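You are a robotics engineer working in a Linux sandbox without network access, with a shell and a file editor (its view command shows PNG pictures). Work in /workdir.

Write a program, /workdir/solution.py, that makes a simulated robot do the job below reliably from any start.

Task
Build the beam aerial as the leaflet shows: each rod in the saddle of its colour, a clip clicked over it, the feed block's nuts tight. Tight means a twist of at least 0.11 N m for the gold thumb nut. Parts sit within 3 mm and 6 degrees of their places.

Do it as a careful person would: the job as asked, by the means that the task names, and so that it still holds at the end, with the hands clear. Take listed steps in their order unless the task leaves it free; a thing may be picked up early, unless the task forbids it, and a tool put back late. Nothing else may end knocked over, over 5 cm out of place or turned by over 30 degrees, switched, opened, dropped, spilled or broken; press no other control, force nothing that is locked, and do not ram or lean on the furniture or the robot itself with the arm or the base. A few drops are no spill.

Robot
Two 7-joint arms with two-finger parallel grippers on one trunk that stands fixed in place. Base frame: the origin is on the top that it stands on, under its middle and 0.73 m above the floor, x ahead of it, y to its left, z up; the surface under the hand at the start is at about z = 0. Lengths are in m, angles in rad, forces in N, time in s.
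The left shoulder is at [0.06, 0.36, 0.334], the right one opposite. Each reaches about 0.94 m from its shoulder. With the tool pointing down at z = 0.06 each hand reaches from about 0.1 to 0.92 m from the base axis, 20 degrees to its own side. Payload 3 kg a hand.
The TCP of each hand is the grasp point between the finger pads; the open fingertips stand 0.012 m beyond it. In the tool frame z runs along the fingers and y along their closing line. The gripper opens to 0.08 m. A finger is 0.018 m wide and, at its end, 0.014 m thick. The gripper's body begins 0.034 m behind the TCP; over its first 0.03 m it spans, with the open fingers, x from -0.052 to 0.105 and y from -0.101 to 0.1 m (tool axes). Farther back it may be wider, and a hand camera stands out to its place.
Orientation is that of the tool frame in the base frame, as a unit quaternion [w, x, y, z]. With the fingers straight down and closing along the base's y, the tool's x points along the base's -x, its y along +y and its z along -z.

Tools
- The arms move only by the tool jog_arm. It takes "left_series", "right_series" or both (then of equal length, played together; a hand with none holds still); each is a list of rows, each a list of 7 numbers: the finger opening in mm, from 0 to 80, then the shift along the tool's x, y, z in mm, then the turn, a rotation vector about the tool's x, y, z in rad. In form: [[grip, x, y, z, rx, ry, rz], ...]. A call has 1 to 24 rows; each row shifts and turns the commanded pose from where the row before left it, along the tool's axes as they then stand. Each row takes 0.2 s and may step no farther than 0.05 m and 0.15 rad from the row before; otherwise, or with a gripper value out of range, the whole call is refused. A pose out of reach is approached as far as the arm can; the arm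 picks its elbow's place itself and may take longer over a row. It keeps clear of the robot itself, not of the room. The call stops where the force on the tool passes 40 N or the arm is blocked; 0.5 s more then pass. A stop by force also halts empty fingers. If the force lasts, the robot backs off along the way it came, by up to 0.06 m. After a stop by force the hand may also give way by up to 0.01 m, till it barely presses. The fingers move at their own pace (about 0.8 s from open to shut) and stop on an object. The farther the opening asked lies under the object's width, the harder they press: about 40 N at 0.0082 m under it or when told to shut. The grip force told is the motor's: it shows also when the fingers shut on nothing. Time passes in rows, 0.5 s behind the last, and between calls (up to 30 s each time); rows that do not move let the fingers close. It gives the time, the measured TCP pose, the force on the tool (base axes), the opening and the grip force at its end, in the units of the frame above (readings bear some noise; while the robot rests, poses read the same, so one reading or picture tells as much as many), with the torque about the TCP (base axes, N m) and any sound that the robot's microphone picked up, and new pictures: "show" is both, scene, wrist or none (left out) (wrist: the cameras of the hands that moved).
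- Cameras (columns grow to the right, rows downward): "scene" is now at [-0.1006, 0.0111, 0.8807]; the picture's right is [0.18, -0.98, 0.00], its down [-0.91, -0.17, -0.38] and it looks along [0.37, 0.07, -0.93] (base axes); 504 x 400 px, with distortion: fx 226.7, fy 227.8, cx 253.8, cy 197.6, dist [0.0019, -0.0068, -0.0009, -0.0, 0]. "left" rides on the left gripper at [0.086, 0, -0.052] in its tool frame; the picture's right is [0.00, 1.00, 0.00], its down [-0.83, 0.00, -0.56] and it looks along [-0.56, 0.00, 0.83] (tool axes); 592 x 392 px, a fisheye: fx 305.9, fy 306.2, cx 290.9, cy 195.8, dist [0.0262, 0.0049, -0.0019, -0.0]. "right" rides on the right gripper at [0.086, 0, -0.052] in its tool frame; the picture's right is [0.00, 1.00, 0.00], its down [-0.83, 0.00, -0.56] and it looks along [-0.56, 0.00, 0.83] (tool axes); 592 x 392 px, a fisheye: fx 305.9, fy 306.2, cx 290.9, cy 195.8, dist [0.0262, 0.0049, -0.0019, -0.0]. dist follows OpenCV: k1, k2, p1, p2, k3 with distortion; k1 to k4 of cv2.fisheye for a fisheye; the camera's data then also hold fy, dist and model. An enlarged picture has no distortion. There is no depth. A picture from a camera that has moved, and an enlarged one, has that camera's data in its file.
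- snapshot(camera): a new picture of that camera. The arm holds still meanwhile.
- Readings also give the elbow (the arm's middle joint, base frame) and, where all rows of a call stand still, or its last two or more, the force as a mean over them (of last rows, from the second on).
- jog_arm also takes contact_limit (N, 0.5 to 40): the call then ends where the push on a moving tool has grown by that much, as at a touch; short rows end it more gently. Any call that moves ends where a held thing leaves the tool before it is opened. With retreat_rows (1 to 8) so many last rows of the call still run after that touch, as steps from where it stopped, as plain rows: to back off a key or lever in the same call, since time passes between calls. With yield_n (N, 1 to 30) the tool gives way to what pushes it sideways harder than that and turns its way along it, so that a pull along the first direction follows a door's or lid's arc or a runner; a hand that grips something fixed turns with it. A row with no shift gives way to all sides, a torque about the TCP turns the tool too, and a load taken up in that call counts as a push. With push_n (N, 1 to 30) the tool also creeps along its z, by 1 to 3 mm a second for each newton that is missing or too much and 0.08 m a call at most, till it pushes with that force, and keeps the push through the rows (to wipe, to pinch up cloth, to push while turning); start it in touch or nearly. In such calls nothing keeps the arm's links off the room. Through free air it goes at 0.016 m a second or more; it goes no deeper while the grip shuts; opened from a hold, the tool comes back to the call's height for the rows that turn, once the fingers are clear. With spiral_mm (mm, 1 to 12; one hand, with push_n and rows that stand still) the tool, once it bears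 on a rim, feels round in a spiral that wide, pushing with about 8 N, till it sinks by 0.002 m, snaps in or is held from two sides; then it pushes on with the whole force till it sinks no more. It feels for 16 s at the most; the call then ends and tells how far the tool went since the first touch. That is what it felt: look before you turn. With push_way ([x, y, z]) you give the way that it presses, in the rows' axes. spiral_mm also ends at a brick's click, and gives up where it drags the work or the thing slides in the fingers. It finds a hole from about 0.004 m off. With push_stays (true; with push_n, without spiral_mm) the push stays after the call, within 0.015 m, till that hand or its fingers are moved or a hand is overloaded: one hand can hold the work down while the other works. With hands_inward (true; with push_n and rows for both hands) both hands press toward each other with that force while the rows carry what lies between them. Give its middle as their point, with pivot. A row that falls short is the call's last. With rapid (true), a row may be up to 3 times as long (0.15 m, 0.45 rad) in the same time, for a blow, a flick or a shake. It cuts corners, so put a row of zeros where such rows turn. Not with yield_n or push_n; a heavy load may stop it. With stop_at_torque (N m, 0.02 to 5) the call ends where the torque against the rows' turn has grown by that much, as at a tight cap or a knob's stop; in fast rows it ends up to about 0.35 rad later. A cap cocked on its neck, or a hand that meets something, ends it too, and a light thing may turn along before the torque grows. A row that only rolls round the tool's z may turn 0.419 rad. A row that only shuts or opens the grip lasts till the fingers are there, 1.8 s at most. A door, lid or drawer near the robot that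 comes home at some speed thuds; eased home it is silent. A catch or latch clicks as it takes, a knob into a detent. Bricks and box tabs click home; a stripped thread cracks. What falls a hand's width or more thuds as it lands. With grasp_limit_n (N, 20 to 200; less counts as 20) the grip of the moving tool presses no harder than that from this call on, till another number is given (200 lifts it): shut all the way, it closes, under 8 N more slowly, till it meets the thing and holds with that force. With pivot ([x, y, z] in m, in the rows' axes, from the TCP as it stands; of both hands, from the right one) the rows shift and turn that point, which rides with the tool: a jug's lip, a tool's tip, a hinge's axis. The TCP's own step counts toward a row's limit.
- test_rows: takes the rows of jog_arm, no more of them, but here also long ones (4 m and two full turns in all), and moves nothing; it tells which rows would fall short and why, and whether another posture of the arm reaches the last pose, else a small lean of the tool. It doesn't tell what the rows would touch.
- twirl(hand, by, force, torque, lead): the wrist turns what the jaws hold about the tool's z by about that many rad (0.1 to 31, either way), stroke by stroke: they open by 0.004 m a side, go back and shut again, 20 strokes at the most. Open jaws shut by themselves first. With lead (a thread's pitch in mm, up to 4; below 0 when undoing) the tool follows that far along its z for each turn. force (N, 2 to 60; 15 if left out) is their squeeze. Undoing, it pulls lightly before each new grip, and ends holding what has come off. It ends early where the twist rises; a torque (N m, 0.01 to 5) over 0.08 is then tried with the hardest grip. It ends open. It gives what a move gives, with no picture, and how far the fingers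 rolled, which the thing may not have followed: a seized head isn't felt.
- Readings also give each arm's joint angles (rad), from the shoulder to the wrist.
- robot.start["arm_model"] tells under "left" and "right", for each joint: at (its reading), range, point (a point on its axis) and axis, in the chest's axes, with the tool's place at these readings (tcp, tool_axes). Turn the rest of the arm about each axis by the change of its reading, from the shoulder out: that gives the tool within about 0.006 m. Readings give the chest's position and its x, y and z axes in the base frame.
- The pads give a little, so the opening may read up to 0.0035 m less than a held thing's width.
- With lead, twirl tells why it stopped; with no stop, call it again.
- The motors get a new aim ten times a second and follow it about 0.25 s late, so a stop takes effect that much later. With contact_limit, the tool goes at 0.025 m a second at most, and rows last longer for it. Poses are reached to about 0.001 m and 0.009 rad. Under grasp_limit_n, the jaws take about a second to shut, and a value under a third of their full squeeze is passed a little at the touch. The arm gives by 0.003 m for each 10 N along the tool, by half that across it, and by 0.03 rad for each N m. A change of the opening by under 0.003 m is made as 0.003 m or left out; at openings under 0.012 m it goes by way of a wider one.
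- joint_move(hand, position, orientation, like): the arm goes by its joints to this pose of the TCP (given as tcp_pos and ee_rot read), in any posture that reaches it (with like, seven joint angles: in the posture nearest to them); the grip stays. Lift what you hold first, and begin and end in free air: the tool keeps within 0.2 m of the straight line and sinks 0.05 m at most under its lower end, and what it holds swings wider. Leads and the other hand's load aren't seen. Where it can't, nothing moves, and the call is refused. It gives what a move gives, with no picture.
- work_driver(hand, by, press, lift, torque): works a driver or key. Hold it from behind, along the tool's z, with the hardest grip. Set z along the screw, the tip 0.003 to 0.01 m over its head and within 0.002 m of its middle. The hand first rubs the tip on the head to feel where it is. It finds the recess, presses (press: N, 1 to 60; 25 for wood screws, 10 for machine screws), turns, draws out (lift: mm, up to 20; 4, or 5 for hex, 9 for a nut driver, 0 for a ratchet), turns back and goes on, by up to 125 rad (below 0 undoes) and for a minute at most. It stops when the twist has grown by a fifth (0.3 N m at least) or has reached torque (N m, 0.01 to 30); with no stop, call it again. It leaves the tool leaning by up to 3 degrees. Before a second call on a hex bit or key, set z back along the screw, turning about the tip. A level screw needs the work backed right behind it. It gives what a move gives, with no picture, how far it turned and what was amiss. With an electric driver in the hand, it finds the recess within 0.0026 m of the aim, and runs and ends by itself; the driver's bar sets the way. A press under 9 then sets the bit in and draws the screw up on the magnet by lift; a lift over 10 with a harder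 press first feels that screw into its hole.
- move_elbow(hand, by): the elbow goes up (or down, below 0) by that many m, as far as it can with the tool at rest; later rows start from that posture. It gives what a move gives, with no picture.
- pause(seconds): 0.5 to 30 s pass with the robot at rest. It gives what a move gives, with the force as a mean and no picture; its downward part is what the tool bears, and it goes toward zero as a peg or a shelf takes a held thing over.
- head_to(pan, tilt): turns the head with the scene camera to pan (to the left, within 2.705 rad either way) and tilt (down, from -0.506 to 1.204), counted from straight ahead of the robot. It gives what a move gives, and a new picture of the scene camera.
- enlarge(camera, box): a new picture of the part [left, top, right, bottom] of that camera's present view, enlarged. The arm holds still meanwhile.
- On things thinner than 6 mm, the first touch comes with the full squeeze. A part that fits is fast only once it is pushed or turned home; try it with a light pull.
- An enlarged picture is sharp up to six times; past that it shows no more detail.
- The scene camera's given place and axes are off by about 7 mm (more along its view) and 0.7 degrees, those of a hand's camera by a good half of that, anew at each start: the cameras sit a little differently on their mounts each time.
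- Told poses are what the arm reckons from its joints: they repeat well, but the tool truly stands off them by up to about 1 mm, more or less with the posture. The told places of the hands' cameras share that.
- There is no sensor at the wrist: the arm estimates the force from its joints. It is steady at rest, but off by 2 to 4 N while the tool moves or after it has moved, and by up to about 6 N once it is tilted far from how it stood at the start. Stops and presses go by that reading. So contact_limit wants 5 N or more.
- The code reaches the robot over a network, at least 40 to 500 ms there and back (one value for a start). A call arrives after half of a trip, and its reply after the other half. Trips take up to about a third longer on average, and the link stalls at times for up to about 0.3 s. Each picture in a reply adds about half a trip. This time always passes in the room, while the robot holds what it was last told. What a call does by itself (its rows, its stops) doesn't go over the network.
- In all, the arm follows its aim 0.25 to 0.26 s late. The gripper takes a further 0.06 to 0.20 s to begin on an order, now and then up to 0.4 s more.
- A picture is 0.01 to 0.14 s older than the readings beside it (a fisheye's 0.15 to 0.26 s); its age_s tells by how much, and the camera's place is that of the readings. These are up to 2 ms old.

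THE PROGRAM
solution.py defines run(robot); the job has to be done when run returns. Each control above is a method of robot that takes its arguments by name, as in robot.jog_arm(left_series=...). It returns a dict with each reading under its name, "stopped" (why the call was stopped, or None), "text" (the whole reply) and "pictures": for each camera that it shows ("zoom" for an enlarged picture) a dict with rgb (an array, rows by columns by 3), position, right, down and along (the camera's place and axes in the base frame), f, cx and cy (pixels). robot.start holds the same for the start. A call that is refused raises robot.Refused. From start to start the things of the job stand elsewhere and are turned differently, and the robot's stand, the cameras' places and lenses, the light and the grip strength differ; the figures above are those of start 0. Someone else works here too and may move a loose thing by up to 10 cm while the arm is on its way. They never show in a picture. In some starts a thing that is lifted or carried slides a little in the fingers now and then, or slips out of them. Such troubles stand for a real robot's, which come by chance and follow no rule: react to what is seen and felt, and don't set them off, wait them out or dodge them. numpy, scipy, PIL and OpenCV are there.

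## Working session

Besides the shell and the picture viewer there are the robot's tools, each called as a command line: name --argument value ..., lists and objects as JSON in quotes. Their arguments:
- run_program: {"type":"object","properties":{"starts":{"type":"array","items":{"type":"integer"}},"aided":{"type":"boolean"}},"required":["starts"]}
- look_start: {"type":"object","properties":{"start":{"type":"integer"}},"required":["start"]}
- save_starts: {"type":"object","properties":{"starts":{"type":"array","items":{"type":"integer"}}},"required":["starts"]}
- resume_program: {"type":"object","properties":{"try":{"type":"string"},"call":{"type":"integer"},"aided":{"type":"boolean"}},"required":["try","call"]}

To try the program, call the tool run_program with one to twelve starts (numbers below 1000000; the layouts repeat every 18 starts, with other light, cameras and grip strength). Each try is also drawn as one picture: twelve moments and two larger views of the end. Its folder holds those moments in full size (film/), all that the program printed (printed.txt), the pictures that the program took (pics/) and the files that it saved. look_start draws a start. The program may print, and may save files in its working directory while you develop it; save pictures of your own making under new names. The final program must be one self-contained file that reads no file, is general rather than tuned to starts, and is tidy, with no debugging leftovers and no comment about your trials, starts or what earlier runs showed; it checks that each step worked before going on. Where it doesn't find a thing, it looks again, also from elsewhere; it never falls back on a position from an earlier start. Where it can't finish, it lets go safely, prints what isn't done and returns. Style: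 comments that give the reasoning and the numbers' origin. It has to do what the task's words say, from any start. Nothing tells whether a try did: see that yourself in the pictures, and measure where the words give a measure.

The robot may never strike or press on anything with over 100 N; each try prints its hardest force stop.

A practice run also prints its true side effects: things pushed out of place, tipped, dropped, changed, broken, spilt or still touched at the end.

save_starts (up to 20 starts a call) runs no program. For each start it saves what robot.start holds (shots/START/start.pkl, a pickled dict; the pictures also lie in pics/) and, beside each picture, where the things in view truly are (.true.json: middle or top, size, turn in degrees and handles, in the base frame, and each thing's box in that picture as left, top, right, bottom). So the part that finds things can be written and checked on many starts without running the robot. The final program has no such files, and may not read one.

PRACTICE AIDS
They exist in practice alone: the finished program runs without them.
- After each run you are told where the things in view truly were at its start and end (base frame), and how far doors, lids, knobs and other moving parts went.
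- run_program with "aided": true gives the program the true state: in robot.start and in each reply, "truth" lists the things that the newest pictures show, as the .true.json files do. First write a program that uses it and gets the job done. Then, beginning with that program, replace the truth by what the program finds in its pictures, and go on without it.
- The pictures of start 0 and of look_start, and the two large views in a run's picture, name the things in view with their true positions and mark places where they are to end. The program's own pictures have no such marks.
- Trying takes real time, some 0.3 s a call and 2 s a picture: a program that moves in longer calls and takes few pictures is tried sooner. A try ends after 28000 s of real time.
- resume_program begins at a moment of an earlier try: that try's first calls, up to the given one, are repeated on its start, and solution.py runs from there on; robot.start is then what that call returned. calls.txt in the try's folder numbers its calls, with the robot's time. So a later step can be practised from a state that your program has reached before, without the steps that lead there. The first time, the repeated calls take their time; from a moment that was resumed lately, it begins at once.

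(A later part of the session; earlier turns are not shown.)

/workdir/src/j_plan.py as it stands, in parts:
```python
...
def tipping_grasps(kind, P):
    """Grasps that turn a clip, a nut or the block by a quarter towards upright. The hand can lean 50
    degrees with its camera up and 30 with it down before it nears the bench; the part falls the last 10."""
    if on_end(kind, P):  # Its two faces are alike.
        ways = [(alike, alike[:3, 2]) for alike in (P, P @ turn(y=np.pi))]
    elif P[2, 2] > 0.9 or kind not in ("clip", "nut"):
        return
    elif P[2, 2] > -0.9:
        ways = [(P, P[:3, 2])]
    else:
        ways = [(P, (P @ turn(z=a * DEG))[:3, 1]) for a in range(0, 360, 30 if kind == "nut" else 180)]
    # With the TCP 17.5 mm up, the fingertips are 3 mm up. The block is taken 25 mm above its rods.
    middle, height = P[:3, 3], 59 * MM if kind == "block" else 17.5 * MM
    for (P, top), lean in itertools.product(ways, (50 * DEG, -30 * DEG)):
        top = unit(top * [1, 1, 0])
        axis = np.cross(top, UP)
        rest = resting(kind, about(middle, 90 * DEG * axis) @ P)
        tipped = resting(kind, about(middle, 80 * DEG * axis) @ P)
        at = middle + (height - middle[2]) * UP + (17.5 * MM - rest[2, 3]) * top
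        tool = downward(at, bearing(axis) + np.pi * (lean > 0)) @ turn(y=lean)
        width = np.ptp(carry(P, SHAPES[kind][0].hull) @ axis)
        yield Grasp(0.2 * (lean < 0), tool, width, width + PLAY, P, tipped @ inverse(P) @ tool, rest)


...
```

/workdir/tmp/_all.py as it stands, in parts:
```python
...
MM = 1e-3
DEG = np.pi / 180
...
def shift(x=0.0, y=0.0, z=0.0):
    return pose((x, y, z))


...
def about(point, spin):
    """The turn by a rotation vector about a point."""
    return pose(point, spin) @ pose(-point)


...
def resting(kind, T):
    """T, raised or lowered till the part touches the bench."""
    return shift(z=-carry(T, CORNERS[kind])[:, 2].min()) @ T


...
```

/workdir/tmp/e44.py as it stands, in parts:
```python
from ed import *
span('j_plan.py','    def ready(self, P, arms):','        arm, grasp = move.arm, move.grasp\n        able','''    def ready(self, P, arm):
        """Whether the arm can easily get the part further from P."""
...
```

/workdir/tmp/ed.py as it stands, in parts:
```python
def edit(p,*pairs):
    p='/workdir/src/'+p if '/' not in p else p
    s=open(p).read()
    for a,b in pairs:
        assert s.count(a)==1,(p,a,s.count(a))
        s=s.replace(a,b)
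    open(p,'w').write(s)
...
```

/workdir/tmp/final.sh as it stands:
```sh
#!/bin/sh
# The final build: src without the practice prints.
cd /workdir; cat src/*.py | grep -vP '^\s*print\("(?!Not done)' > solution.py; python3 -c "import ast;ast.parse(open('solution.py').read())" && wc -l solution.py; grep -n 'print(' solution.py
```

```bash
cd /workdir/runs; for d in 044_*; do echo == $d; grep -h "TEST\|found block\|examine block\|MOVE\|BUILT\|doubt block\|aloft block\|thud" $d/out.txt | cut -c1-150 | head -48; done
```

```text
== 044_start5001
[37 63s] found block 0.66 [ 0.462  -0.0956  0.007 ] [0. 0. 1.]
[49 125s] MOVE block right [0.251  0.0282 0.007 ] 0.18 [ 0.462  -0.0956  0.007 ] [-0. -0. -1.]
[52 131s] examine block right 0.62 (array([-0.9525,  1.2358,  0.    ]), array([0., 0., 1.])) 0.88
[52 131s] MOVE block right [0.251  0.0282 0.007 ] -0.3 [ 0.4611 -0.0944  0.007 ] [-0. -0. -1.]
[63 150s] MOVE block right [0.2506 0.2082 0.007 ] 0.03 [0.251  0.0282 0.007 ] [-0.  0. -1.]
[65 152s] examine block right 0.59 (array([-0.3509,  1.4858, -0.    ]), array([0., 0., 1.])) 0.79
[65 152s] MOVE block right [0.2506 0.2082 0.007 ] 0.01 [0.2506 0.0297 0.007 ] [-0.  0. -1.]
[67 154s] examine block right 0.63 (array([0.4206, 0.0582, 0.    ]), array([0., 0., 1.])) 0.86
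[67 154s] MOVE block right [0.2506 0.2082 0.007 ] -0.3 [0.251  0.0297 0.007 ] [-0.  0. -1.]
[78 172s] MOVE block right [0.1608 0.118  0.007 ] -0.3 [0.2506 0.2082 0.007 ] [-0.  0. -1.]
[79 172s] examine block right 0.66 (array([0.2554, 1.3944, 0.    ]), array([0., 0., 1.])) 0.86
[79 172s] MOVE block right [0.1608 0.118  0.007 ] -0.3 [0.2508 0.2096 0.007 ] [-0.  0. -1.]
[90 189s] MOVE block right [ 0.4323 -0.5714  0.0339] 0.67 [0.1608 0.118  0.007 ] [-0.6434  0.4157 -0.6428]
[93 194s] examine block right 0.73 (array([0.3973, 0.2326, 0.    ]), array([0., 0., 1.])) 0.87
[93 194s] MOVE block right [ 0.4323 -0.5714  0.0339] 0.18 [0.1612 0.1182 0.007 ] [-0.6466  0.4108 -0.6428]
[107 219s] TEST stood [ 0.4323 -0.5714  0.0339] [ 1. -0. -0.]
[108 219s] found block 0.7 [ 0.4301 -0.5697  0.0339] [-1.  0.  0.]
[108 219s] TEST sees [(array([ 0.4301, -0.5697,  0.0339]), array([-1.,  0.,  0.]))]
[108 219s] MOVE block right [ 0.4323 -0.5714  0.0071] 0.24 [ 0.4301 -0.5697  0.0339] [-0.6443  0.4143 -0.6428]
[111 228s] examine block right 0.6 (array([-0.095 , -0.2959, -0.    ]), array([-1.,  0.,  0.])) 0.82
[111 228s] MOVE block right [ 0.4323 -0.5714  0.0071] -0.3 [ 0.43   -0.57    0.0339] [-0.645   0.4133 -0.6428]
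[116 235s] TEST setback the part slipped out of the fingers
[119 245s] aloft block 2 5 0.19 (array([ 0.423 , -0.2596,  0.0392]), array([ 0.6132, -0.376 , -0.6947]), array([0.7892, 0.2537, 0.5593]))
[119 245s] found block 0.58 [ 0.4616 -0.5887  0.007 ] [0. 0. 1.]
[119 245s] TEST sees [(array([ 0.4616, -0.5887,  0.007 ]), array([0., 0., 1.]))]
[119 245s] MOVE block right [ 0.4323 -0.5714  0.0339] 0.39 [ 0.4616 -0.5887  0.007 ] [-0.6492  0.4067 -0.6428]
[121 252s] examine block right 0.68 (array([-0.2627, -0.4113,  0.    ]), array([0., 0., 1.])) 0.84
[121 252s] MOVE block right [ 0.4323 -0.5714  0.0339] -0.2 [ 0.4614 -0.5891  0.007 ] [-0.6502  0.405  -0.6428]
[133 274s] TEST stood [ 0.4323 -0.5714  0.0339] [ 1. -0. -0.]
[144 280s] found block 0.68 [ 0.4326 -0.5729  0.0339] [-1.  0.  0.]
[144 280s] TEST sees [(array([ 0.4326, -0.5729,  0.0339]), array([-1.,  0.,  0.]))]
[144 280s] MOVE block right [ 0.4623 -0.5713  0.0339] 0.17 [ 0.4326 -0.5729  0.0339] [ 0. -0. -1.]
[147 289s] examine block right 0.67 (array([-1.8245,  2.9713,  0.    ]), array([-1.,  0.,  0.])) 0.89
[147 289s] MOVE block right [ 0.4623 -0.5713  0.0339] -0.3 [ 0.4308 -0.5699  0.0339] [ 0. -0. -1.]
[158 306s] TEST sees [(array([ 0.4623, -0.5713,  0.0339]), array([-1.,  0.,  0.]))]
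[158 306s] MOVE block right [ 0.4623 -0.5713  0.0071] 0.15 [ 0.4623 -0.5713  0.0339] [-0.6787 -0.3552 -0.6428]
[161 309s] examine block right 0.68 (array([1.6481, 0.4996, 0.    ]), array([-1.,  0.,  0.])) 0.87
[161 309s] MOVE block right [ 0.4623 -0.5713  0.0071] -0.24 [ 0.4639 -0.5708  0.0339] [-0.6794 -0.3539 -0.6428]
[179 340s] TEST setback there is no bench under the part
[179 340s] TEST sees [(array([ 0.4639, -0.5708,  0.0339]), array([-1.,  0.,  0.]))]
[179 340s] MOVE block right [ 0.4623 -0.5713  0.0071] -0.24 [ 0.4639 -0.5708  0.0339] [-0.6794 -0.3539 -0.6428]
[180 340s] examine block right 0.64 (array([8.2004, 3.7833, 0.    ]), array([-1.,  0.,  0.])) 0.4
[180 340s] MOVE block right [ 0.4623 -0.5713  0.0071] -0.24 [ 0.4721 -0.5671  0.0339] [-0.6789 -0.3549 -0.6428]
[197 370s] TEST setback there is no bench under the part
[197 370s] TEST sees [(array([ 0.4721, -0.5671,  0.0339]), array([-1.,  0.,  0.]))]
[197 370s] MOVE block right [ 0.4324 -0.6014  0.0071] -0.24 [ 0.4721 -0.5671  0.0339] [-0.6789 -0.3549 -0.6428]
[198 370s] examine block right 0.67 (array([7.1169, 3.1532, 0.    ]), array([-1.,  0.,  0.])) 0.39
[198 370s] MOVE block right [ 0.4324 -0.6014  0.0071] -0.24 [ 0.4793 -0.5639  0.0339] [-0.6796 -0.3535 -0.6428]
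== 044_start6003
[38 57s] found block 0.59 [ 0.4716 -0.2108  0.007 ] [0. 0. 1.]
[38 57s] MOVE block left [0.4897 0.3487 0.007 ] 0.32 [ 0.4716 -0.2108  0.007 ] [-0.1716 -0.1937 -0.9659]
[42 77s] examine block left 0.69 (array([-1.5331,  0.4315,  0.    ]), array([0., 0., 1.])) 0.89
[42 77s] MOVE block left [0.4897 0.3487 0.007 ] -0.18 [ 0.4701 -0.2104  0.007 ] [-0.1719 -0.1935 -0.9659]
[54 98s] MOVE block left [0.4895 0.4687 0.0339] 0.44 [0.4897 0.3487 0.007 ] [-0.5089 -0.5726 -0.6428]
[57 104s] examine block left 0.72 (array([-0.029 ,  1.1931,  0.    ]), array([0., 0., 1.])) 0.88
[57 104s] MOVE block left [0.4895 0.4687 0.0339] -0.15 [0.4897 0.3499 0.007 ] [-0.5052 -0.5758 -0.6428]
[69 123s] TEST stood [0.4895 0.4687 0.0339] [1. 0. 0.]
[71 123s] doubt block 0.28 [0.4935 0.468  0.0339]
[74 134s] aloft block 2 0 0.0 False
[74 134s] found block 0.54 [0.492  0.4688 0.0339] [-1.  0.  0.]
[74 134s] TEST sees [(array([0.492 , 0.4688, 0.0339]), array([-1.,  0.,  0.]))]
[74 134s] MOVE block left [0.4897 0.3487 0.0071] 0.25 [0.492  0.4688 0.0339] [-0.5781  0.5027 -0.6428]
[76 144s] examine block left 0.65 (array([ 1.1593, -0.309 ,  0.    ]), array([-1.,  0.,  0.])) 0.91
[76 144s] MOVE block left [0.4897 0.3487 0.0071] -0.24 [0.4931 0.4684 0.0339] [-0.577   0.5039 -0.6428]
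[88 162s] TEST sees [(array([0.4897, 0.3487, 0.0071]), array([ 0., -0.,  1.]))]
[88 162s] MOVE block left [0.4895 0.4687 0.0339] 0.38 [0.4897 0.3487 0.0071] [-0.2478  0.7249 -0.6428]
[91 167s] examine block left 0.66 (array([ 1.2971, -2.378 , -0.    ]), array([0., 0., 1.])) 0.85
[91 167s] MOVE block left [0.4895 0.4687 0.0339] 0.68 [0.491  0.3463 0.007 ] [ 0.2439 -0.7262 -0.6428]
[94 171s] examine block left 0.66 (array([-1.0853,  2.5684,  0.    ]), array([0., 0., 1.])) 0.84
[94 171s] MOVE block left [0.4895 0.4687 0.0339] 0.21 [0.4899 0.3489 0.007 ] [ 0.2426 -0.7266 -0.6428]
[106 193s] TEST stood [0.4895 0.4687 0.0339] [ 1. -0. -0.]
[117 200s] found block 0.61 [0.4927 0.4706 0.0339] [-1.  0.  0.]
[117 200s] TEST sees [(array([0.4927, 0.4706, 0.0339]), array([-1.,  0.,  0.]))]
[117 200s] MOVE block left [0.4896 0.3787 0.0339] 0.16 [0.4927 0.4706 0.0339] [ 0. -0. -1.]
[120 207s] examine block left 0.7 (array([ 0.6696, -1.1308,  0.    ]), array([-1.,  0.,  0.])) 0.94
[120 207s] MOVE block left [0.4896 0.3787 0.0339] -0.29 [0.4934 0.4695 0.0339] [ 0. -0. -1.]
[131 223s] TEST sees [(array([0.4896, 0.3787, 0.0339]), array([-1.,  0.,  0.]))]
[131 223s] MOVE block left [0.4896 0.3787 0.0071] 0.14 [0.4896 0.3787 0.0339] [-0.5051 -0.5759 -0.6428]
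[133 226s] examine block left 0.63 (array([1.0147, 1.0421, 0.    ]), array([-1.,  0.,  0.])) 0.89
[133 226s] MOVE block left [0.4896 0.3787 0.0071] -0.26 [0.4907 0.3797 0.0339] [-0.5024 -0.5783 -0.6428]
[148 247s] TEST sees [(array([0.4896, 0.3787, 0.0071]), array([0., 0., 1.]))]
[148 247s] MOVE block left [ 0.2203 -0.0717  0.0071] 0.18 [0.4896 0.3787 0.0071] [ 0. -0. -1.]
[151 252s] examine block left 0.64 (array([ 2.2389, -0.66  , -0.    ]), array([0., 0., 1.])) 0.85
[151 252s] MOVE block left [ 0.2203 -0.0717  0.007 ] -0.3 [0.4919 0.378  0.007 ] [ 0. -0. -1.]
[162 268s] MOVE block left [ 0.1304 -0.1618  0.0339] 1.32 [ 0.2203 -0.0717  0.007 ] [-0.2447  0.7259 -0.6428]
[165 272s] examine block left 0.61 (array([ 1.358 ,  0.3415, -0.    ]), array([0., 0., 1.])) 0.85
[165 272s] MOVE block left [ 0.1304 -0.1618  0.0339] 0.84 [ 0.2217 -0.0714  0.007 ] [-0.2562  0.7219 -0.6428]
[177 291s] TEST stood [ 0.1304 -0.1618  0.0339] [ 1. -0. -0.]
[189 299s] found block 0.58 [ 0.1313 -0.1588  0.0339] [-1.  0.  0.]
[189 299s] TEST sees [(array([ 0.1313, -0.1588,  0.0339]), array([-1.,  0.,  0.]))]
[189 299s] MOVE block right [ 0.4907 -0.3113  0.0071] 0.24 [ 0.1313 -0.1588  0.0339] [-0.4966 -0.5833 -0.6428]
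[192 308s] examine block right 0.85 (array([-0.5767,  0.8398,  0.    ]), array([-1.,  0.,  0.])) 0.92
[192 308s] MOVE block right [ 0.4907 -0.3113  0.0071] -0.28 [ 0.1307 -0.1579  0.0339] [-0.4948 -0.5848 -0.6428]
[204 328s] TEST sees [(array([ 0.4907, -0.3113,  0.0071]), array([ 0., -0.,  1.]))]
[204 328s] MOVE block right seat 0.19 [ 0.4907 -0.3113  0.0071] [ 0.  0. -1.]
[206 330s] examine block right 0.65 (array([-0.5172,  1.4624, -0.    ]), array([0., 0., 1.])) 0.88
[206 330s] MOVE block right seat -0.2 [ 0.4902 -0.3098  0.007 ] [ 0.  0. -1.]
== 044_start6005
[37 66s] found block 0.6 [ 0.4753 -0.2148  0.007 ] [0. 0. 1.]
[49 112s] MOVE block left [0.5215 0.1177 0.007 ] 0.08 [ 0.4753 -0.2148  0.007 ] [-0. -0. -1.]
[51 117s] examine block left 0.69 (array([-0.2743, -0.3605,  0.    ]), array([0., 0., 1.])) 0.88
[51 117s] MOVE block left [0.5215 0.1177 0.007 ] -0.3 [ 0.4751 -0.2152  0.007 ] [-0. -0. -1.]
[62 139s] MOVE block right [0.2816 0.1781 0.0339] 0.97 [0.5215 0.1177 0.007 ] [ 0.6538 -0.3993 -0.6428]
[67 152s] examine block right 0.69 (array([ 2.4557, -1.8957, -0.    ]), array([0., 0., 1.])) 0.86
[67 152s] MOVE block right [0.2816 0.1781 0.0339] 0.02 [0.5239 0.1158 0.007 ] [ 0.6435 -0.4156 -0.6428]
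[79 176s] TEST stood [0.2816 0.1781 0.0339] [ 1. -0. -0.]
[80 176s] found block 0.7 [0.2856 0.1776 0.0339] [-1.  0.  0.]
[80 176s] TEST sees [(array([0.2856, 0.1776, 0.0339]), array([-1.,  0.,  0.]))]
[80 176s] MOVE block right [0.2816 0.1781 0.0071] 0.03 [0.2856 0.1776 0.0339] [-0.4211  0.2696 -0.866 ]
[82 178s] examine block right 0.77 (array([ 0.0457, -0.5072,  0.    ]), array([-1.,  0.,  0.])) 0.89
[82 178s] MOVE block right [0.2816 0.1781 0.0071] 0.03 [0.2856 0.1771 0.0339] [-0.4213  0.2693 -0.866 ]
[100 214s] TEST setback there is no bench under the part
[100 214s] TEST sees [(array([0.2856, 0.1771, 0.0339]), array([ 1.,  0., -0.]))]
[100 214s] MOVE block right [0.2816 0.1781 0.0071] 0.04 [0.2856 0.1771 0.0339] [-0.4213  0.2693 -0.866 ]
[101 214s] examine block right 0.79 (array([ 6.6103, -3.3371,  0.    ]), array([-1.,  0.,  0.])) 0.52
[101 214s] MOVE block right [0.2816 0.1781 0.0071] 0.03 [0.2922 0.1738 0.0339] [-0.4217  0.2686 -0.866 ]
[119 252s] TEST setback there is no bench under the part
[119 252s] TEST sees [(array([0.2922, 0.1738, 0.0339]), array([ 1.,  0., -0.]))]
[119 252s] MOVE block right [0.2816 0.1781 0.0071] 0.04 [0.2922 0.1738 0.0339] [-0.4217  0.2686 -0.866 ]
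[120 252s] examine block right 0.8 (array([ 7.5839, -3.0805,  0.    ]), array([-1.,  0.,  0.])) 0.4
[120 252s] MOVE block right [0.2816 0.1781 0.0071] 0.03 [0.2998 0.1707 0.0339] [-0.4208  0.2701 -0.866 ]
[132 276s] TEST sees [(array([0.2816, 0.1781, 0.0071]), array([ 0., -0.,  1.]))]
[132 276s] MOVE block right [0.4914 0.0877 0.0339] -0.17 [0.2816 0.1781 0.0071] [-0.6807 -0.3515 -0.6428]
[133 276s] examine block right 0.64 (array([ 0.0783, -0.0223, -0.    ]), array([0., 0., 1.])) 0.82
[133 276s] MOVE block right [0.4914 0.0877 0.0339] -0.17 [0.2817 0.178  0.007 ] [-0.6812 -0.3505 -0.6428]
[145 299s] TEST stood [0.4914 0.0877 0.0339] [1. 0. 0.]
[157 309s] found block 0.61 [0.4916 0.0864 0.0339] [-1.  0.  0.]
[157 309s] TEST sees [(array([0.4916, 0.0864, 0.0339]), array([-1.,  0.,  0.]))]
[157 309s] MOVE block left [0.5515 0.1476 0.0339] 0.19 [0.4916 0.0864 0.0339] [ 0.  0. -1.]
[160 321s] examine block left 0.72 (array([-1.5915, -0.4211,  0.    ]), array([-1.,  0.,  0.])) 0.92
[160 321s] MOVE block left [0.5515 0.1476 0.0339] -0.3 [0.49   0.086  0.0339] [ 0.  0. -1.]
[171 340s] TEST sees [(array([0.5515, 0.1476, 0.0339]), array([-1.,  0.,  0.]))]
[171 340s] MOVE block left [0.5515 0.1476 0.0071] 0.57 [0.5515 0.1476 0.0339] [-0.4448 -0.2283 -0.866 ]
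[173 345s] examine block left 0.65 (array([ 1.2138, -1.2979,  0.    ]), array([-1.,  0.,  0.])) 0.9
[173 345s] MOVE block left [0.5515 0.1476 0.0071] -0.07 [0.5527 0.1463 0.0339] [-0.4439 -0.2302 -0.866 ]
[184 368s] TEST sees [(array([0.5515, 0.1476, 0.0071]), array([0., 0., 1.]))]
[184 368s] MOVE block left [0.4918 0.3277 0.0339] 1.12 [0.5515 0.1476 0.0071] [ 0.7653 -0.0346 -0.6428]
[185 368s] examine block left 0.7 (array([ 0.8914, -0.6412, -0.    ]), array([0., 0., 1.])) 0.88
[185 368s] MOVE block left [0.4918 0.3277 0.0339] 1.1 [0.5524 0.147  0.007 ] [ 0.7657 -0.0222 -0.6428]
[198 392s] TEST stood [0.4918 0.3277 0.0339] [1. 0. 0.]
[209 400s] found block 0.68 [0.4981 0.3264 0.0339] [-1.  0.  0.]
[209 400s] TEST sees [(array([0.4981, 0.3264, 0.0339]), array([-1.,  0.,  0.]))]
[209 400s] MOVE block left [0.4918 0.3277 0.0071] 0.17 [0.4981 0.3264 0.0339] [-0.6515  0.4029 -0.6428]
[212 410s] examine block left 0.62 (array([-0.8446, -1.0432,  0.    ]), array([-1.,  0.,  0.])) 0.84
[212 410s] MOVE block left [0.4918 0.3277 0.0071] -0.29 [0.4972 0.3254 0.0339] [-0.6511  0.4036 -0.6428]
[234 450s] TEST setback there is no bench under the part
== 044_start6011
[37 62s] found block 0.56 [ 0.5267 -0.0503  0.007 ] [0. 0. 1.]
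[42 96s] MOVE block left [0.4611 0.2475 0.007 ] 0.29 [ 0.5267 -0.0503  0.007 ] [ 0. -0. -1.]
[44 103s] examine block left 0.71 (array([-0.9246, -0.1635,  0.    ]), array([0., 0., 1.])) 0.9
[44 103s] MOVE block left [0.4611 0.2475 0.007 ] -0.3 [ 0.5258 -0.0505  0.007 ] [ 0. -0. -1.]
[55 123s] MOVE block left [0.4613 0.3975 0.007 ] 0.01 [0.4611 0.2475 0.007 ] [ 0.  0. -1.]
[57 124s] examine block left 0.64 (array([ 0.8481, -1.8657,  0.    ]), array([0., 0., 1.])) 0.9
[57 124s] MOVE block left [0.4613 0.3975 0.007 ] -0.3 [0.462  0.2457 0.007 ] [ 0.  0. -1.]
[68 142s] MOVE block right [0.251  0.1578 0.0339] 1.13 [0.4613 0.3975 0.007 ] [ 0.6636  0.3826 -0.6428]
[75 158s] examine block right 0.71 (array([1.5027, 0.1503, 0.    ]), array([0., 0., 1.])) 0.88
[75 158s] MOVE block right [0.251  0.1578 0.0339] 0.2 [0.4628 0.3977 0.007 ] [ 0.6533  0.4    -0.6428]
[87 178s] TEST stood [0.251  0.1578 0.0339] [ 1. -0. -0.]
[88 178s] found block 0.72 [0.2494 0.1628 0.0339] [-1.  0.  0.]
[88 178s] TEST sees [(array([0.2494, 0.1628, 0.0339]), array([-1.,  0.,  0.]))]
[88 178s] MOVE block right [0.221  0.1578 0.0071] 0.24 [0.2494 0.1628 0.0339] [-0.2468 -0.4349 -0.866 ]
[90 184s] examine block right 0.84 (array([ 0.0319, -0.0001,  0.    ]), array([-1.,  0.,  0.])) 0.92
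[90 184s] MOVE block right [0.221  0.1578 0.0071] 0.23 [0.2494 0.1628 0.0339] [-0.2458 -0.4354 -0.866 ]
[103 205s] TEST sees [(array([0.221 , 0.1578, 0.0071]), array([ 0., -0.,  1.]))]
[103 205s] MOVE block right [0.2209 0.0378 0.0339] 1.6 [0.221  0.1578 0.0071] [-0.3766 -0.6671 -0.6428]
[106 210s] examine block right 0.64 (array([ 1.5351,  2.2862, -0.    ]), array([0., 0., 1.])) 0.85
[106 210s] MOVE block right [0.2209 0.0378 0.0339] 2.26 [0.2226 0.1601 0.007 ] [-0.3668 -0.6725 -0.6428]
[120 233s] TEST stood [0.2209 0.0378 0.0339] [ 1. -0.  0.]
[131 240s] found block 0.48 [0.2245 0.0358 0.0339] [-1.  0.  0.]
[131 240s] TEST sees [(array([0.2245, 0.0358, 0.0339]), array([-1.,  0.,  0.]))]
[131 240s] MOVE block right [0.2209 0.0378 0.0339] 0.25 [0.2245 0.0358 0.0339] [-0.  0. -1.]
[134 251s] examine block right 0.81 (array([-0.2437,  0.3771,  0.    ]), array([-1.,  0.,  0.])) 0.89
[134 251s] MOVE block right [0.2209 0.0378 0.0339] -0.29 [0.2242 0.0362 0.0339] [-0.  0. -1.]
[145 270s] TEST sees [(array([0.2209, 0.0378, 0.0339]), array([-1.,  0.,  0.]))]
[145 270s] MOVE block right [0.221  0.1578 0.0071] 0.31 [0.2209 0.0378 0.0339] [-0.3676 -0.6721 -0.6428]
[148 276s] examine block right 0.68 (array([ 0.2853, -1.1417,  0.    ]), array([-1.,  0.,  0.])) 0.92
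[148 276s] MOVE block right [0.221  0.1578 0.0071] -0.3 [0.2212 0.0366 0.0339] [-0.369  -0.6713 -0.6428]
[166 309s] TEST setback there is no bench under the part
[166 309s] TEST sees [(array([0.2212, 0.0366, 0.0339]), array([ 1.,  0., -0.]))]
[166 309s] MOVE block right [0.221  0.1578 0.0071] -0.29 [0.2212 0.0366 0.0339] [-0.369  -0.6713 -0.6428]
[167 309s] examine block right 0.63 (array([4.425 , 5.7828, 0.    ]), array([-1.,  0.,  0.])) 0.72
[167 309s] MOVE block right [0.221  0.0978 0.0071] -0.29 [0.2256 0.0424 0.0339] [-0.3686 -0.6715 -0.6428]
[185 342s] TEST setback there is no bench under the part
[185 342s] TEST sees [(array([0.2256, 0.0424, 0.0339]), array([-1.,  0.,  0.]))]
[185 342s] MOVE block right [0.221  0.0978 0.0071] -0.29 [0.2256 0.0424 0.0339] [-0.3686 -0.6715 -0.6428]
[186 342s] examine block right 0.64 (array([4.6625, 6.4669, 0.    ]), array([-1.,  0.,  0.])) 0.39
[186 342s] MOVE block right [0.221  0.1578 0.0071] -0.29 [0.2303 0.0489 0.0339] [-0.3712 -0.6701 -0.6428]
[198 363s] TEST sees [(array([0.221 , 0.1578, 0.0071]), array([0., 0., 1.]))]
[198 363s] MOVE block right [ 0.4303 -0.5624  0.0339] 2.46 [0.221  0.1578 0.0071] [-0.3712 -0.6701 -0.6428]
[201 368s] examine block right 0.63 (array([ 1.7519,  2.2119, -0.    ]), array([0., 0., 1.])) 0.83
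[201 368s] MOVE block right [ 0.4303 -0.5624  0.0339] 2.14 [0.2228 0.16   0.007 ] [-0.3713 -0.67   -0.6428]
[213 391s] TEST stood [ 0.4303 -0.5624  0.0339] [ 1.  0. -0.]
[223 398s] found block 0.63 [ 0.4342 -0.5635  0.0339] [-1.  0.  0.]
[223 398s] TEST sees [(array([ 0.4342, -0.5635,  0.0339]), array([-1.,  0.,  0.]))]
[223 398s] MOVE block right [ 0.4603 -0.5625  0.0071] 0.11 [ 0.4342 -0.5635  0.0339] [-0.766  -0.0119 -0.6428]
```

```bash
cd /workdir/tmp; python3 - <<'E'
from ed import edit, span
edit('j_plan.py', ('''        tipped = resting(kind, about(middle, 80 * DEG * axis) @ P)
''','''        tipped = resting(kind, about(middle, 80 * DEG * axis) @ P)
        if kind == "block":  # Its far end touches down 10 mm early, and it turns flat between the pads.
            tipped = shift(z=-10 * MM) @ tipped
'''))
E
cd ..; tmp/mk.sh tmp/z_end.py tmp/z_log.py
```

```text
2832 solution.py
```

run_program --starts '[5001,6005,6011]'

```text
start 5001: the program ran to its end; ended at 467 s after 277 calls; force stops 0; side effects: none; picture: runs/045_start5001/film.png
truly, at the start (base frame, m): red aerial rod middle [0.414, 0.123, 0.007], turned 1.0 degrees; orange aerial rod middle [0.317, -0.367, 0.007], turned -180.0 degrees; yellow aerial rod middle [0.442, -0.276, 0.007], turned -179.0 degrees; green aerial rod middle [0.351, 0.357, 0.007], turned 130.0 degrees; blue aerial rod middle [0.245, -0.642, 0.007], turned 37.0 degrees; purple aerial rod middle [0.317, 0.146, 0.007], turned -71.0 degrees; black feed block middle [0.46, -0.096, 0.007], turned 26.0 degrees; white saddle clip middle [0.333, -0.198, 0.008], turned 177.0 degrees; white saddle clip middle [0.13, 0.012, 0.008], turned 29.0 degrees; white saddle clip middle [0.494, 0.05, 0.008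], turned -116.0 degrees; white saddle clip middle [0.359, -0.479, 0.008], turned 106.0 degrees; white saddle clip middle [0.297, -0.054, 0.008], turned 109.0 degrees; white saddle clip middle [0.265, -0.423, 0.008], turned 25.0 degrees; gold thumb nut middle [0.513, -0.479, 0.007], turned 12.0 degrees; gold thumb nut middle [0.592, -0.573, 0.007], turned 31.0 degrees; aerial leaflet middle [0.677, -0.18, 0.133], turned -90.0 degrees
truly, at the end (base frame, m): red aerial rod middle [0.414, 0.123, 0.007], turned 1.0 degrees; orange aerial rod middle [0.317, -0.367, 0.007], turned -180.0 degrees; yellow aerial rod middle [0.442, -0.276, 0.007], turned -179.0 degrees; green aerial rod middle [0.351, 0.357, 0.007], turned 130.0 degrees; blue aerial rod middle [0.245, -0.642, 0.007], turned 37.0 degrees; purple aerial rod middle [0.317, 0.146, 0.007], turned -71.0 degrees; black feed block middle [0.38, -0.045, 0.059], turned 90.0 degrees; white saddle clip middle [0.333, -0.198, 0.008], turned 177.0 degrees; white saddle clip middle [0.13, 0.012, 0.008], turned 29.0 degrees; white saddle clip middle [0.494, 0.05, 0.008], turned -116.0 degrees; white saddle clip middle [0.359, -0.479, 0.008], turned 106.0 degrees; white saddle clip middle [0.297, -0.054, 0.008], turned 109.0 degrees; white saddle clip middle [0.265, -0.423, 0.008], turned 25.0 degrees; gold thumb nut middle [0.513, -0.479, 0.007], turned 12.0 degrees; gold thumb nut middle [0.592, -0.573, 0.007], turned 31.0 degrees

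start 6005: the program ran to its end; ended at 421 s after 225 calls; force stops 0; side effects: none; picture: runs/045_start6005/film.png
truly, at the start (base frame, m): red aerial rod middle [0.184, -0.029, 0.007], turned -6.0 degrees; orange aerial rod middle [0.54, -0.583, 0.007], turned -54.0 degrees; green aerial rod middle [0.427, 0.231, 0.007], turned -144.0 degrees; blue aerial rod middle [0.272, -0.4, 0.007], turned 43.0 degrees; purple aerial rod middle [0.487, -0.005, 0.007], turned 118.0 degrees; black feed block middle [0.474, -0.214, 0.007], turned -151.0 degrees; white saddle clip middle [0.248, -0.21, 0.008], turned 44.0 degrees; white saddle clip middle [0.282, -0.154, 0.008], turned 58.0 degrees; white saddle clip middle [0.35, -0.141, 0.008], turned 83.0 degrees; white saddle clip middle [0.284, -0.254, 0.008], turned 8.0 degrees; white saddle clip middle [0.345, -0.565, 0.008], turned -172.0 degrees; white saddle clip middle [0.262, -0.298, 0.008], turned -28.0 degrees; gold thumb nut middle [0.389, -0.496, 0.007], turned 167.0 degrees; gold thumb nut middle [0.479, -0.353, 0.007], turned 87.0 degrees; aerial leaflet middle [0.678, -0.197, 0.133], turned -90.0 degrees; tape measure middle [0.69, -0.66, 0.033], turned -120.0 degrees
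truly, at the end (base frame, m): red aerial rod middle [0.184, -0.029, 0.007], turned -6.0 degrees; orange aerial rod middle [0.54, -0.583, 0.007], turned -54.0 degrees; yellow aerial rod middle [0.156, -0.564, 0.007], turned -18.0 degrees; green aerial rod middle [0.427, 0.231, 0.007], turned -144.0 degrees; blue aerial rod middle [0.272, -0.4, 0.007], turned 43.0 degrees; purple aerial rod middle [0.487, -0.005, 0.007], turned 118.0 degrees; black feed block middle [0.38, -0.045, 0.059], turned -90.0 degrees; white saddle clip middle [0.248, -0.21, 0.008], turned 44.0 degrees; white saddle clip middle [0.282, -0.154, 0.008], turned 58.0 degrees; white saddle clip middle [0.35, -0.141, 0.008], turned 83.0 degrees; white saddle clip middle [0.284, -0.254, 0.008], turned 8.0 degrees; white saddle clip middle [0.345, -0.565, 0.008], turned -172.0 degrees; white saddle clip middle [0.262, -0.298, 0.008], turned -28.0 degrees; gold thumb nut middle [0.389, -0.496, 0.007], turned 167.0 degrees; gold thumb nut middle [0.479, -0.353, 0.007], turned 87.0 degrees

start 6011: the program ran to its end; ended at 535 s after 321 calls; force stops 0; side effects: none; picture: runs/045_start6011/film.png
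truly, at the start (base frame, m): red aerial rod middle [0.419, -0.044, 0.007], turned 7.0 degrees; orange aerial rod middle [0.457, -0.215, 0.007], turned 142.0 degrees; yellow aerial rod middle [0.258, -0.512, 0.007], turned -55.0 degrees; green aerial rod middle [0.551, 0.252, 0.007], turned -163.0 degrees; blue aerial rod middle [0.502, -0.386, 0.007], turned -13.0 degrees; purple aerial rod middle [0.19, 0.252, 0.007], turned 110.0 degrees; black feed block middle [0.525, -0.05, 0.007], turned 0.0 degrees; white saddle clip middle [0.285, -0.209, 0.008], turned -145.0 degrees; white saddle clip middle [0.309, -0.397, 0.008], turned -22.0 degrees; white saddle clip middle [0.191, -0.239, 0.008], turned 16.0 degrees; white saddle clip middle [0.278, -0.063, 0.008], turned 101.0 degrees; white saddle clip middle [0.324, -0.086, 0.008], turned -110.0 degrees; gold thumb nut middle [0.447, -0.372, 0.007], turned 34.0 degrees; gold thumb nut middle [0.579, -0.435, 0.007], turned -171.0 degrees; aerial leaflet middle [0.677, -0.08, 0.133], turned -90.0 degrees; tape measure middle [0.69, -0.56, 0.033], turned -120.0 degrees
truly, at the end (base frame, m): red aerial rod middle [0.419, -0.044, 0.007], turned 7.0 degrees; orange aerial rod middle [0.457, -0.215, 0.007], turned 142.0 degrees; yellow aerial rod middle [0.258, -0.512, 0.007], turned -55.0 degrees; green aerial rod middle [0.551, 0.252, 0.007], turned -163.0 degrees; blue aerial rod middle [0.502, -0.386, 0.007], turned -13.0 degrees; purple aerial rod middle [0.19, 0.252, 0.007], turned 110.0 degrees; black feed block middle [0.38, 0.056, 0.059], turned 90.0 degrees; white saddle clip middle [0.285, -0.209, 0.008], turned -145.0 degrees; white saddle clip middle [0.309, -0.397, 0.008], turned -22.0 degrees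; white saddle clip middle [0.191, -0.239, 0.008], turned 16.0 degrees; white saddle clip middle [0.278, -0.063, 0.008], turned 101.0 degrees; white saddle clip middle [0.227, -0.401, 0.008], turned -174.0 degrees; white saddle clip middle [0.324, -0.086, 0.008], turned -110.0 degrees; gold thumb nut middle [0.447, -0.372, 0.007], turned 34.0 degrees; gold thumb nut middle [0.579, -0.435, 0.007], turned -171.0 degrees
```

```bash
cd /workdir/runs; for d in 045_*; do echo == $d; grep -h "TEST s[et][to]\|BUILT" $d/out.txt | cut -c1-110 | head -14; done; cd ..; tmp/final.sh;  awk 'length>110{print FNR": "length}' solution.py; diff -r tmp/src_042 src | grep '^>' | cut -c3- | head -70
```

```text
== 045_start5001
[72 160s] TEST setback the part slipped out of the fingers
[128 246s] TEST stood [ 0.524  -0.6611  0.0339] [ 1. -0.  0.]
[155 293s] TEST stood [0.2203 0.0273 0.0339] [ 1. -0.  0.]
[222 396s] TEST stood [ 0.4335 -0.5716  0.0339] [ 1. -0. -0.]
[265 458s] BUILT feed block
== 045_start6005
[76 161s] TEST stood [ 0.251  -0.0922  0.0339] [ 1.  0. -0.]
[110 232s] TEST stood [0.2811 0.1478 0.0339] [1. 0. 0.]
[172 340s] TEST stood [0.5212 0.2677 0.0339] [ 1. -0. -0.]
[213 408s] BUILT feed block
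== 045_start6011
[116 218s] TEST stood [0.4905 0.3976 0.007 ] [0. 0. 1.]
[168 297s] TEST stood [0.4906 0.1576 0.0339] [ 1. -0.  0.]
[282 483s] TEST stood [ 0.4907 -0.0824  0.007 ] [0. 0. 1.]
[309 524s] BUILT feed block
2737 solution.py
2719:                print(f"{seat.name}: {setback}")
2735:            print(f"Stopped: {trouble}")
2737:    print("Not done: " + ", ".join(undone) if undone else "The aerial is built.")
def on_end(kind, T):
    """Whether it is the block standing on one end, its middle 34 mm up, as it may after a fall."""
    return kind == "block" and abs(T[2, 0]) > 0.97 and T[2, 3] < 0.04


def aloft(kind, T):
    """Whether a part lies on the aerial. Lying on the bench, none has its middle over 14 mm up."""
    return T[2, 3] > 0.016 and not on_end(kind, T)
        height = 10.5 if aloft(kind, P) else 9  # On its stud it has the block right under it.
    """Grasps that turn a clip, a nut or the block by a quarter towards upright. The hand can lean 50
    degrees with its camera up and 30 with it down before it nears the bench; the part falls the last 10."""
    if on_end(kind, P):  # Its two faces are alike.
        ways = [(alike, alike[:3, 2]) for alike in (P, P @ turn(y=np.pi))]
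    elif P[2, 2] > 0.9 or kind not in ("clip", "nut"):
    elif P[2, 2] > -0.9:
        ways = [(P, P[:3, 2])]
        ways = [(P, (P @ turn(z=a * DEG))[:3, 1]) for a in range(0, 360, 30 if kind == "nut" else 180)]
    # With the TCP 17.5 mm up, the fingertips are 3 mm up. The block is taken 25 mm above its rods.
    middle, height = P[:3, 3], 59 * MM if kind == "block" else 17.5 * MM
    for (P, top), lean in itertools.product(ways, (50 * DEG, -30 * DEG)):
        top = unit(top * [1, 1, 0])
        if kind == "block":  # Its far end touches down 10 mm early, and it turns flat between the pads.
            tipped = shift(z=-10 * MM) @ tipped
        at = middle + (height - middle[2]) * UP + (17.5 * MM - rest[2, 3]) * top
        width = np.ptp(carry(P, SHAPES[kind][0].hull) @ axis)
    if on_end(kind, P):
        return [(0, 0 * x, y, 28, 0, 14), (0, 0 * x, z, 14, 0, 14)]
    the boom; a skewed grasp turns the part as the jaws shut. Of the block on its end, only the top
    18 mm count."""
    places, floor = holds(kind, P), 50 * MM * on_end(kind, P)
        tool = shift(z=floor + 2.7 * MM - tips) @ tool
    up = lengthwise(P[:3, 3], P[:3, 1]) @ shift(z=-4 * MM * aloft(kind, P)) @ inverse(level)
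            opening = grasp.opening + 6 * MM * aloft(kind, P)
    if aloft(kind, P):
        on_top = P is self.part.pose and aloft(self.kind, P)
        need = 0 if on_top else min(margin + 2.5 * MM, at_rest - 0.5 * MM)
        # The part may lie nearer to a big thing than a hand may come, but mustn't get nearer still.
        gaps = [self.room.gap(carry(T @ grasp.grip, CORNERS[self.kind])).min() for T in way_out]
        if min(gaps) < min(0, gaps[0] - 2 * MM):
            return []
        moves, outlines = [], [hand_points(grasp.opening), hand_points(grasp.width)]
        if aloft(self.kind, P):
    else:  # The block can also stand on one end.
        ways = [((0, 0), 180, 4)] + [((0, 90), 180, 4)] * (kind == "block")
    # Each way of lying is looked for where the line of sight has the height of its middle.
    spots = [survey.onto(poses[0][2, 3], centre[None])[0] * [1, 1, 0] for poses in LYING[kind]]
        matches = [way(solids, poses, spot, slack) for poses, spot in zip(LYING[kind], spots)]
            if not aloft(kind, T) or abs(norm(b - a) / 2 - ends.middle[1]) > 0.4 * ends.reach:
        if aloft(kind, expected):  # About 0.7 of its outline is borne out if it is there.
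        if aloft(target.kind, target.pose) or room.leeway(target.pose[:3, 3]) > 0.08:
        if part.kind == "nut" and aloft("nut", part.pose):  # It has caught on its thread and won't lift off.
```

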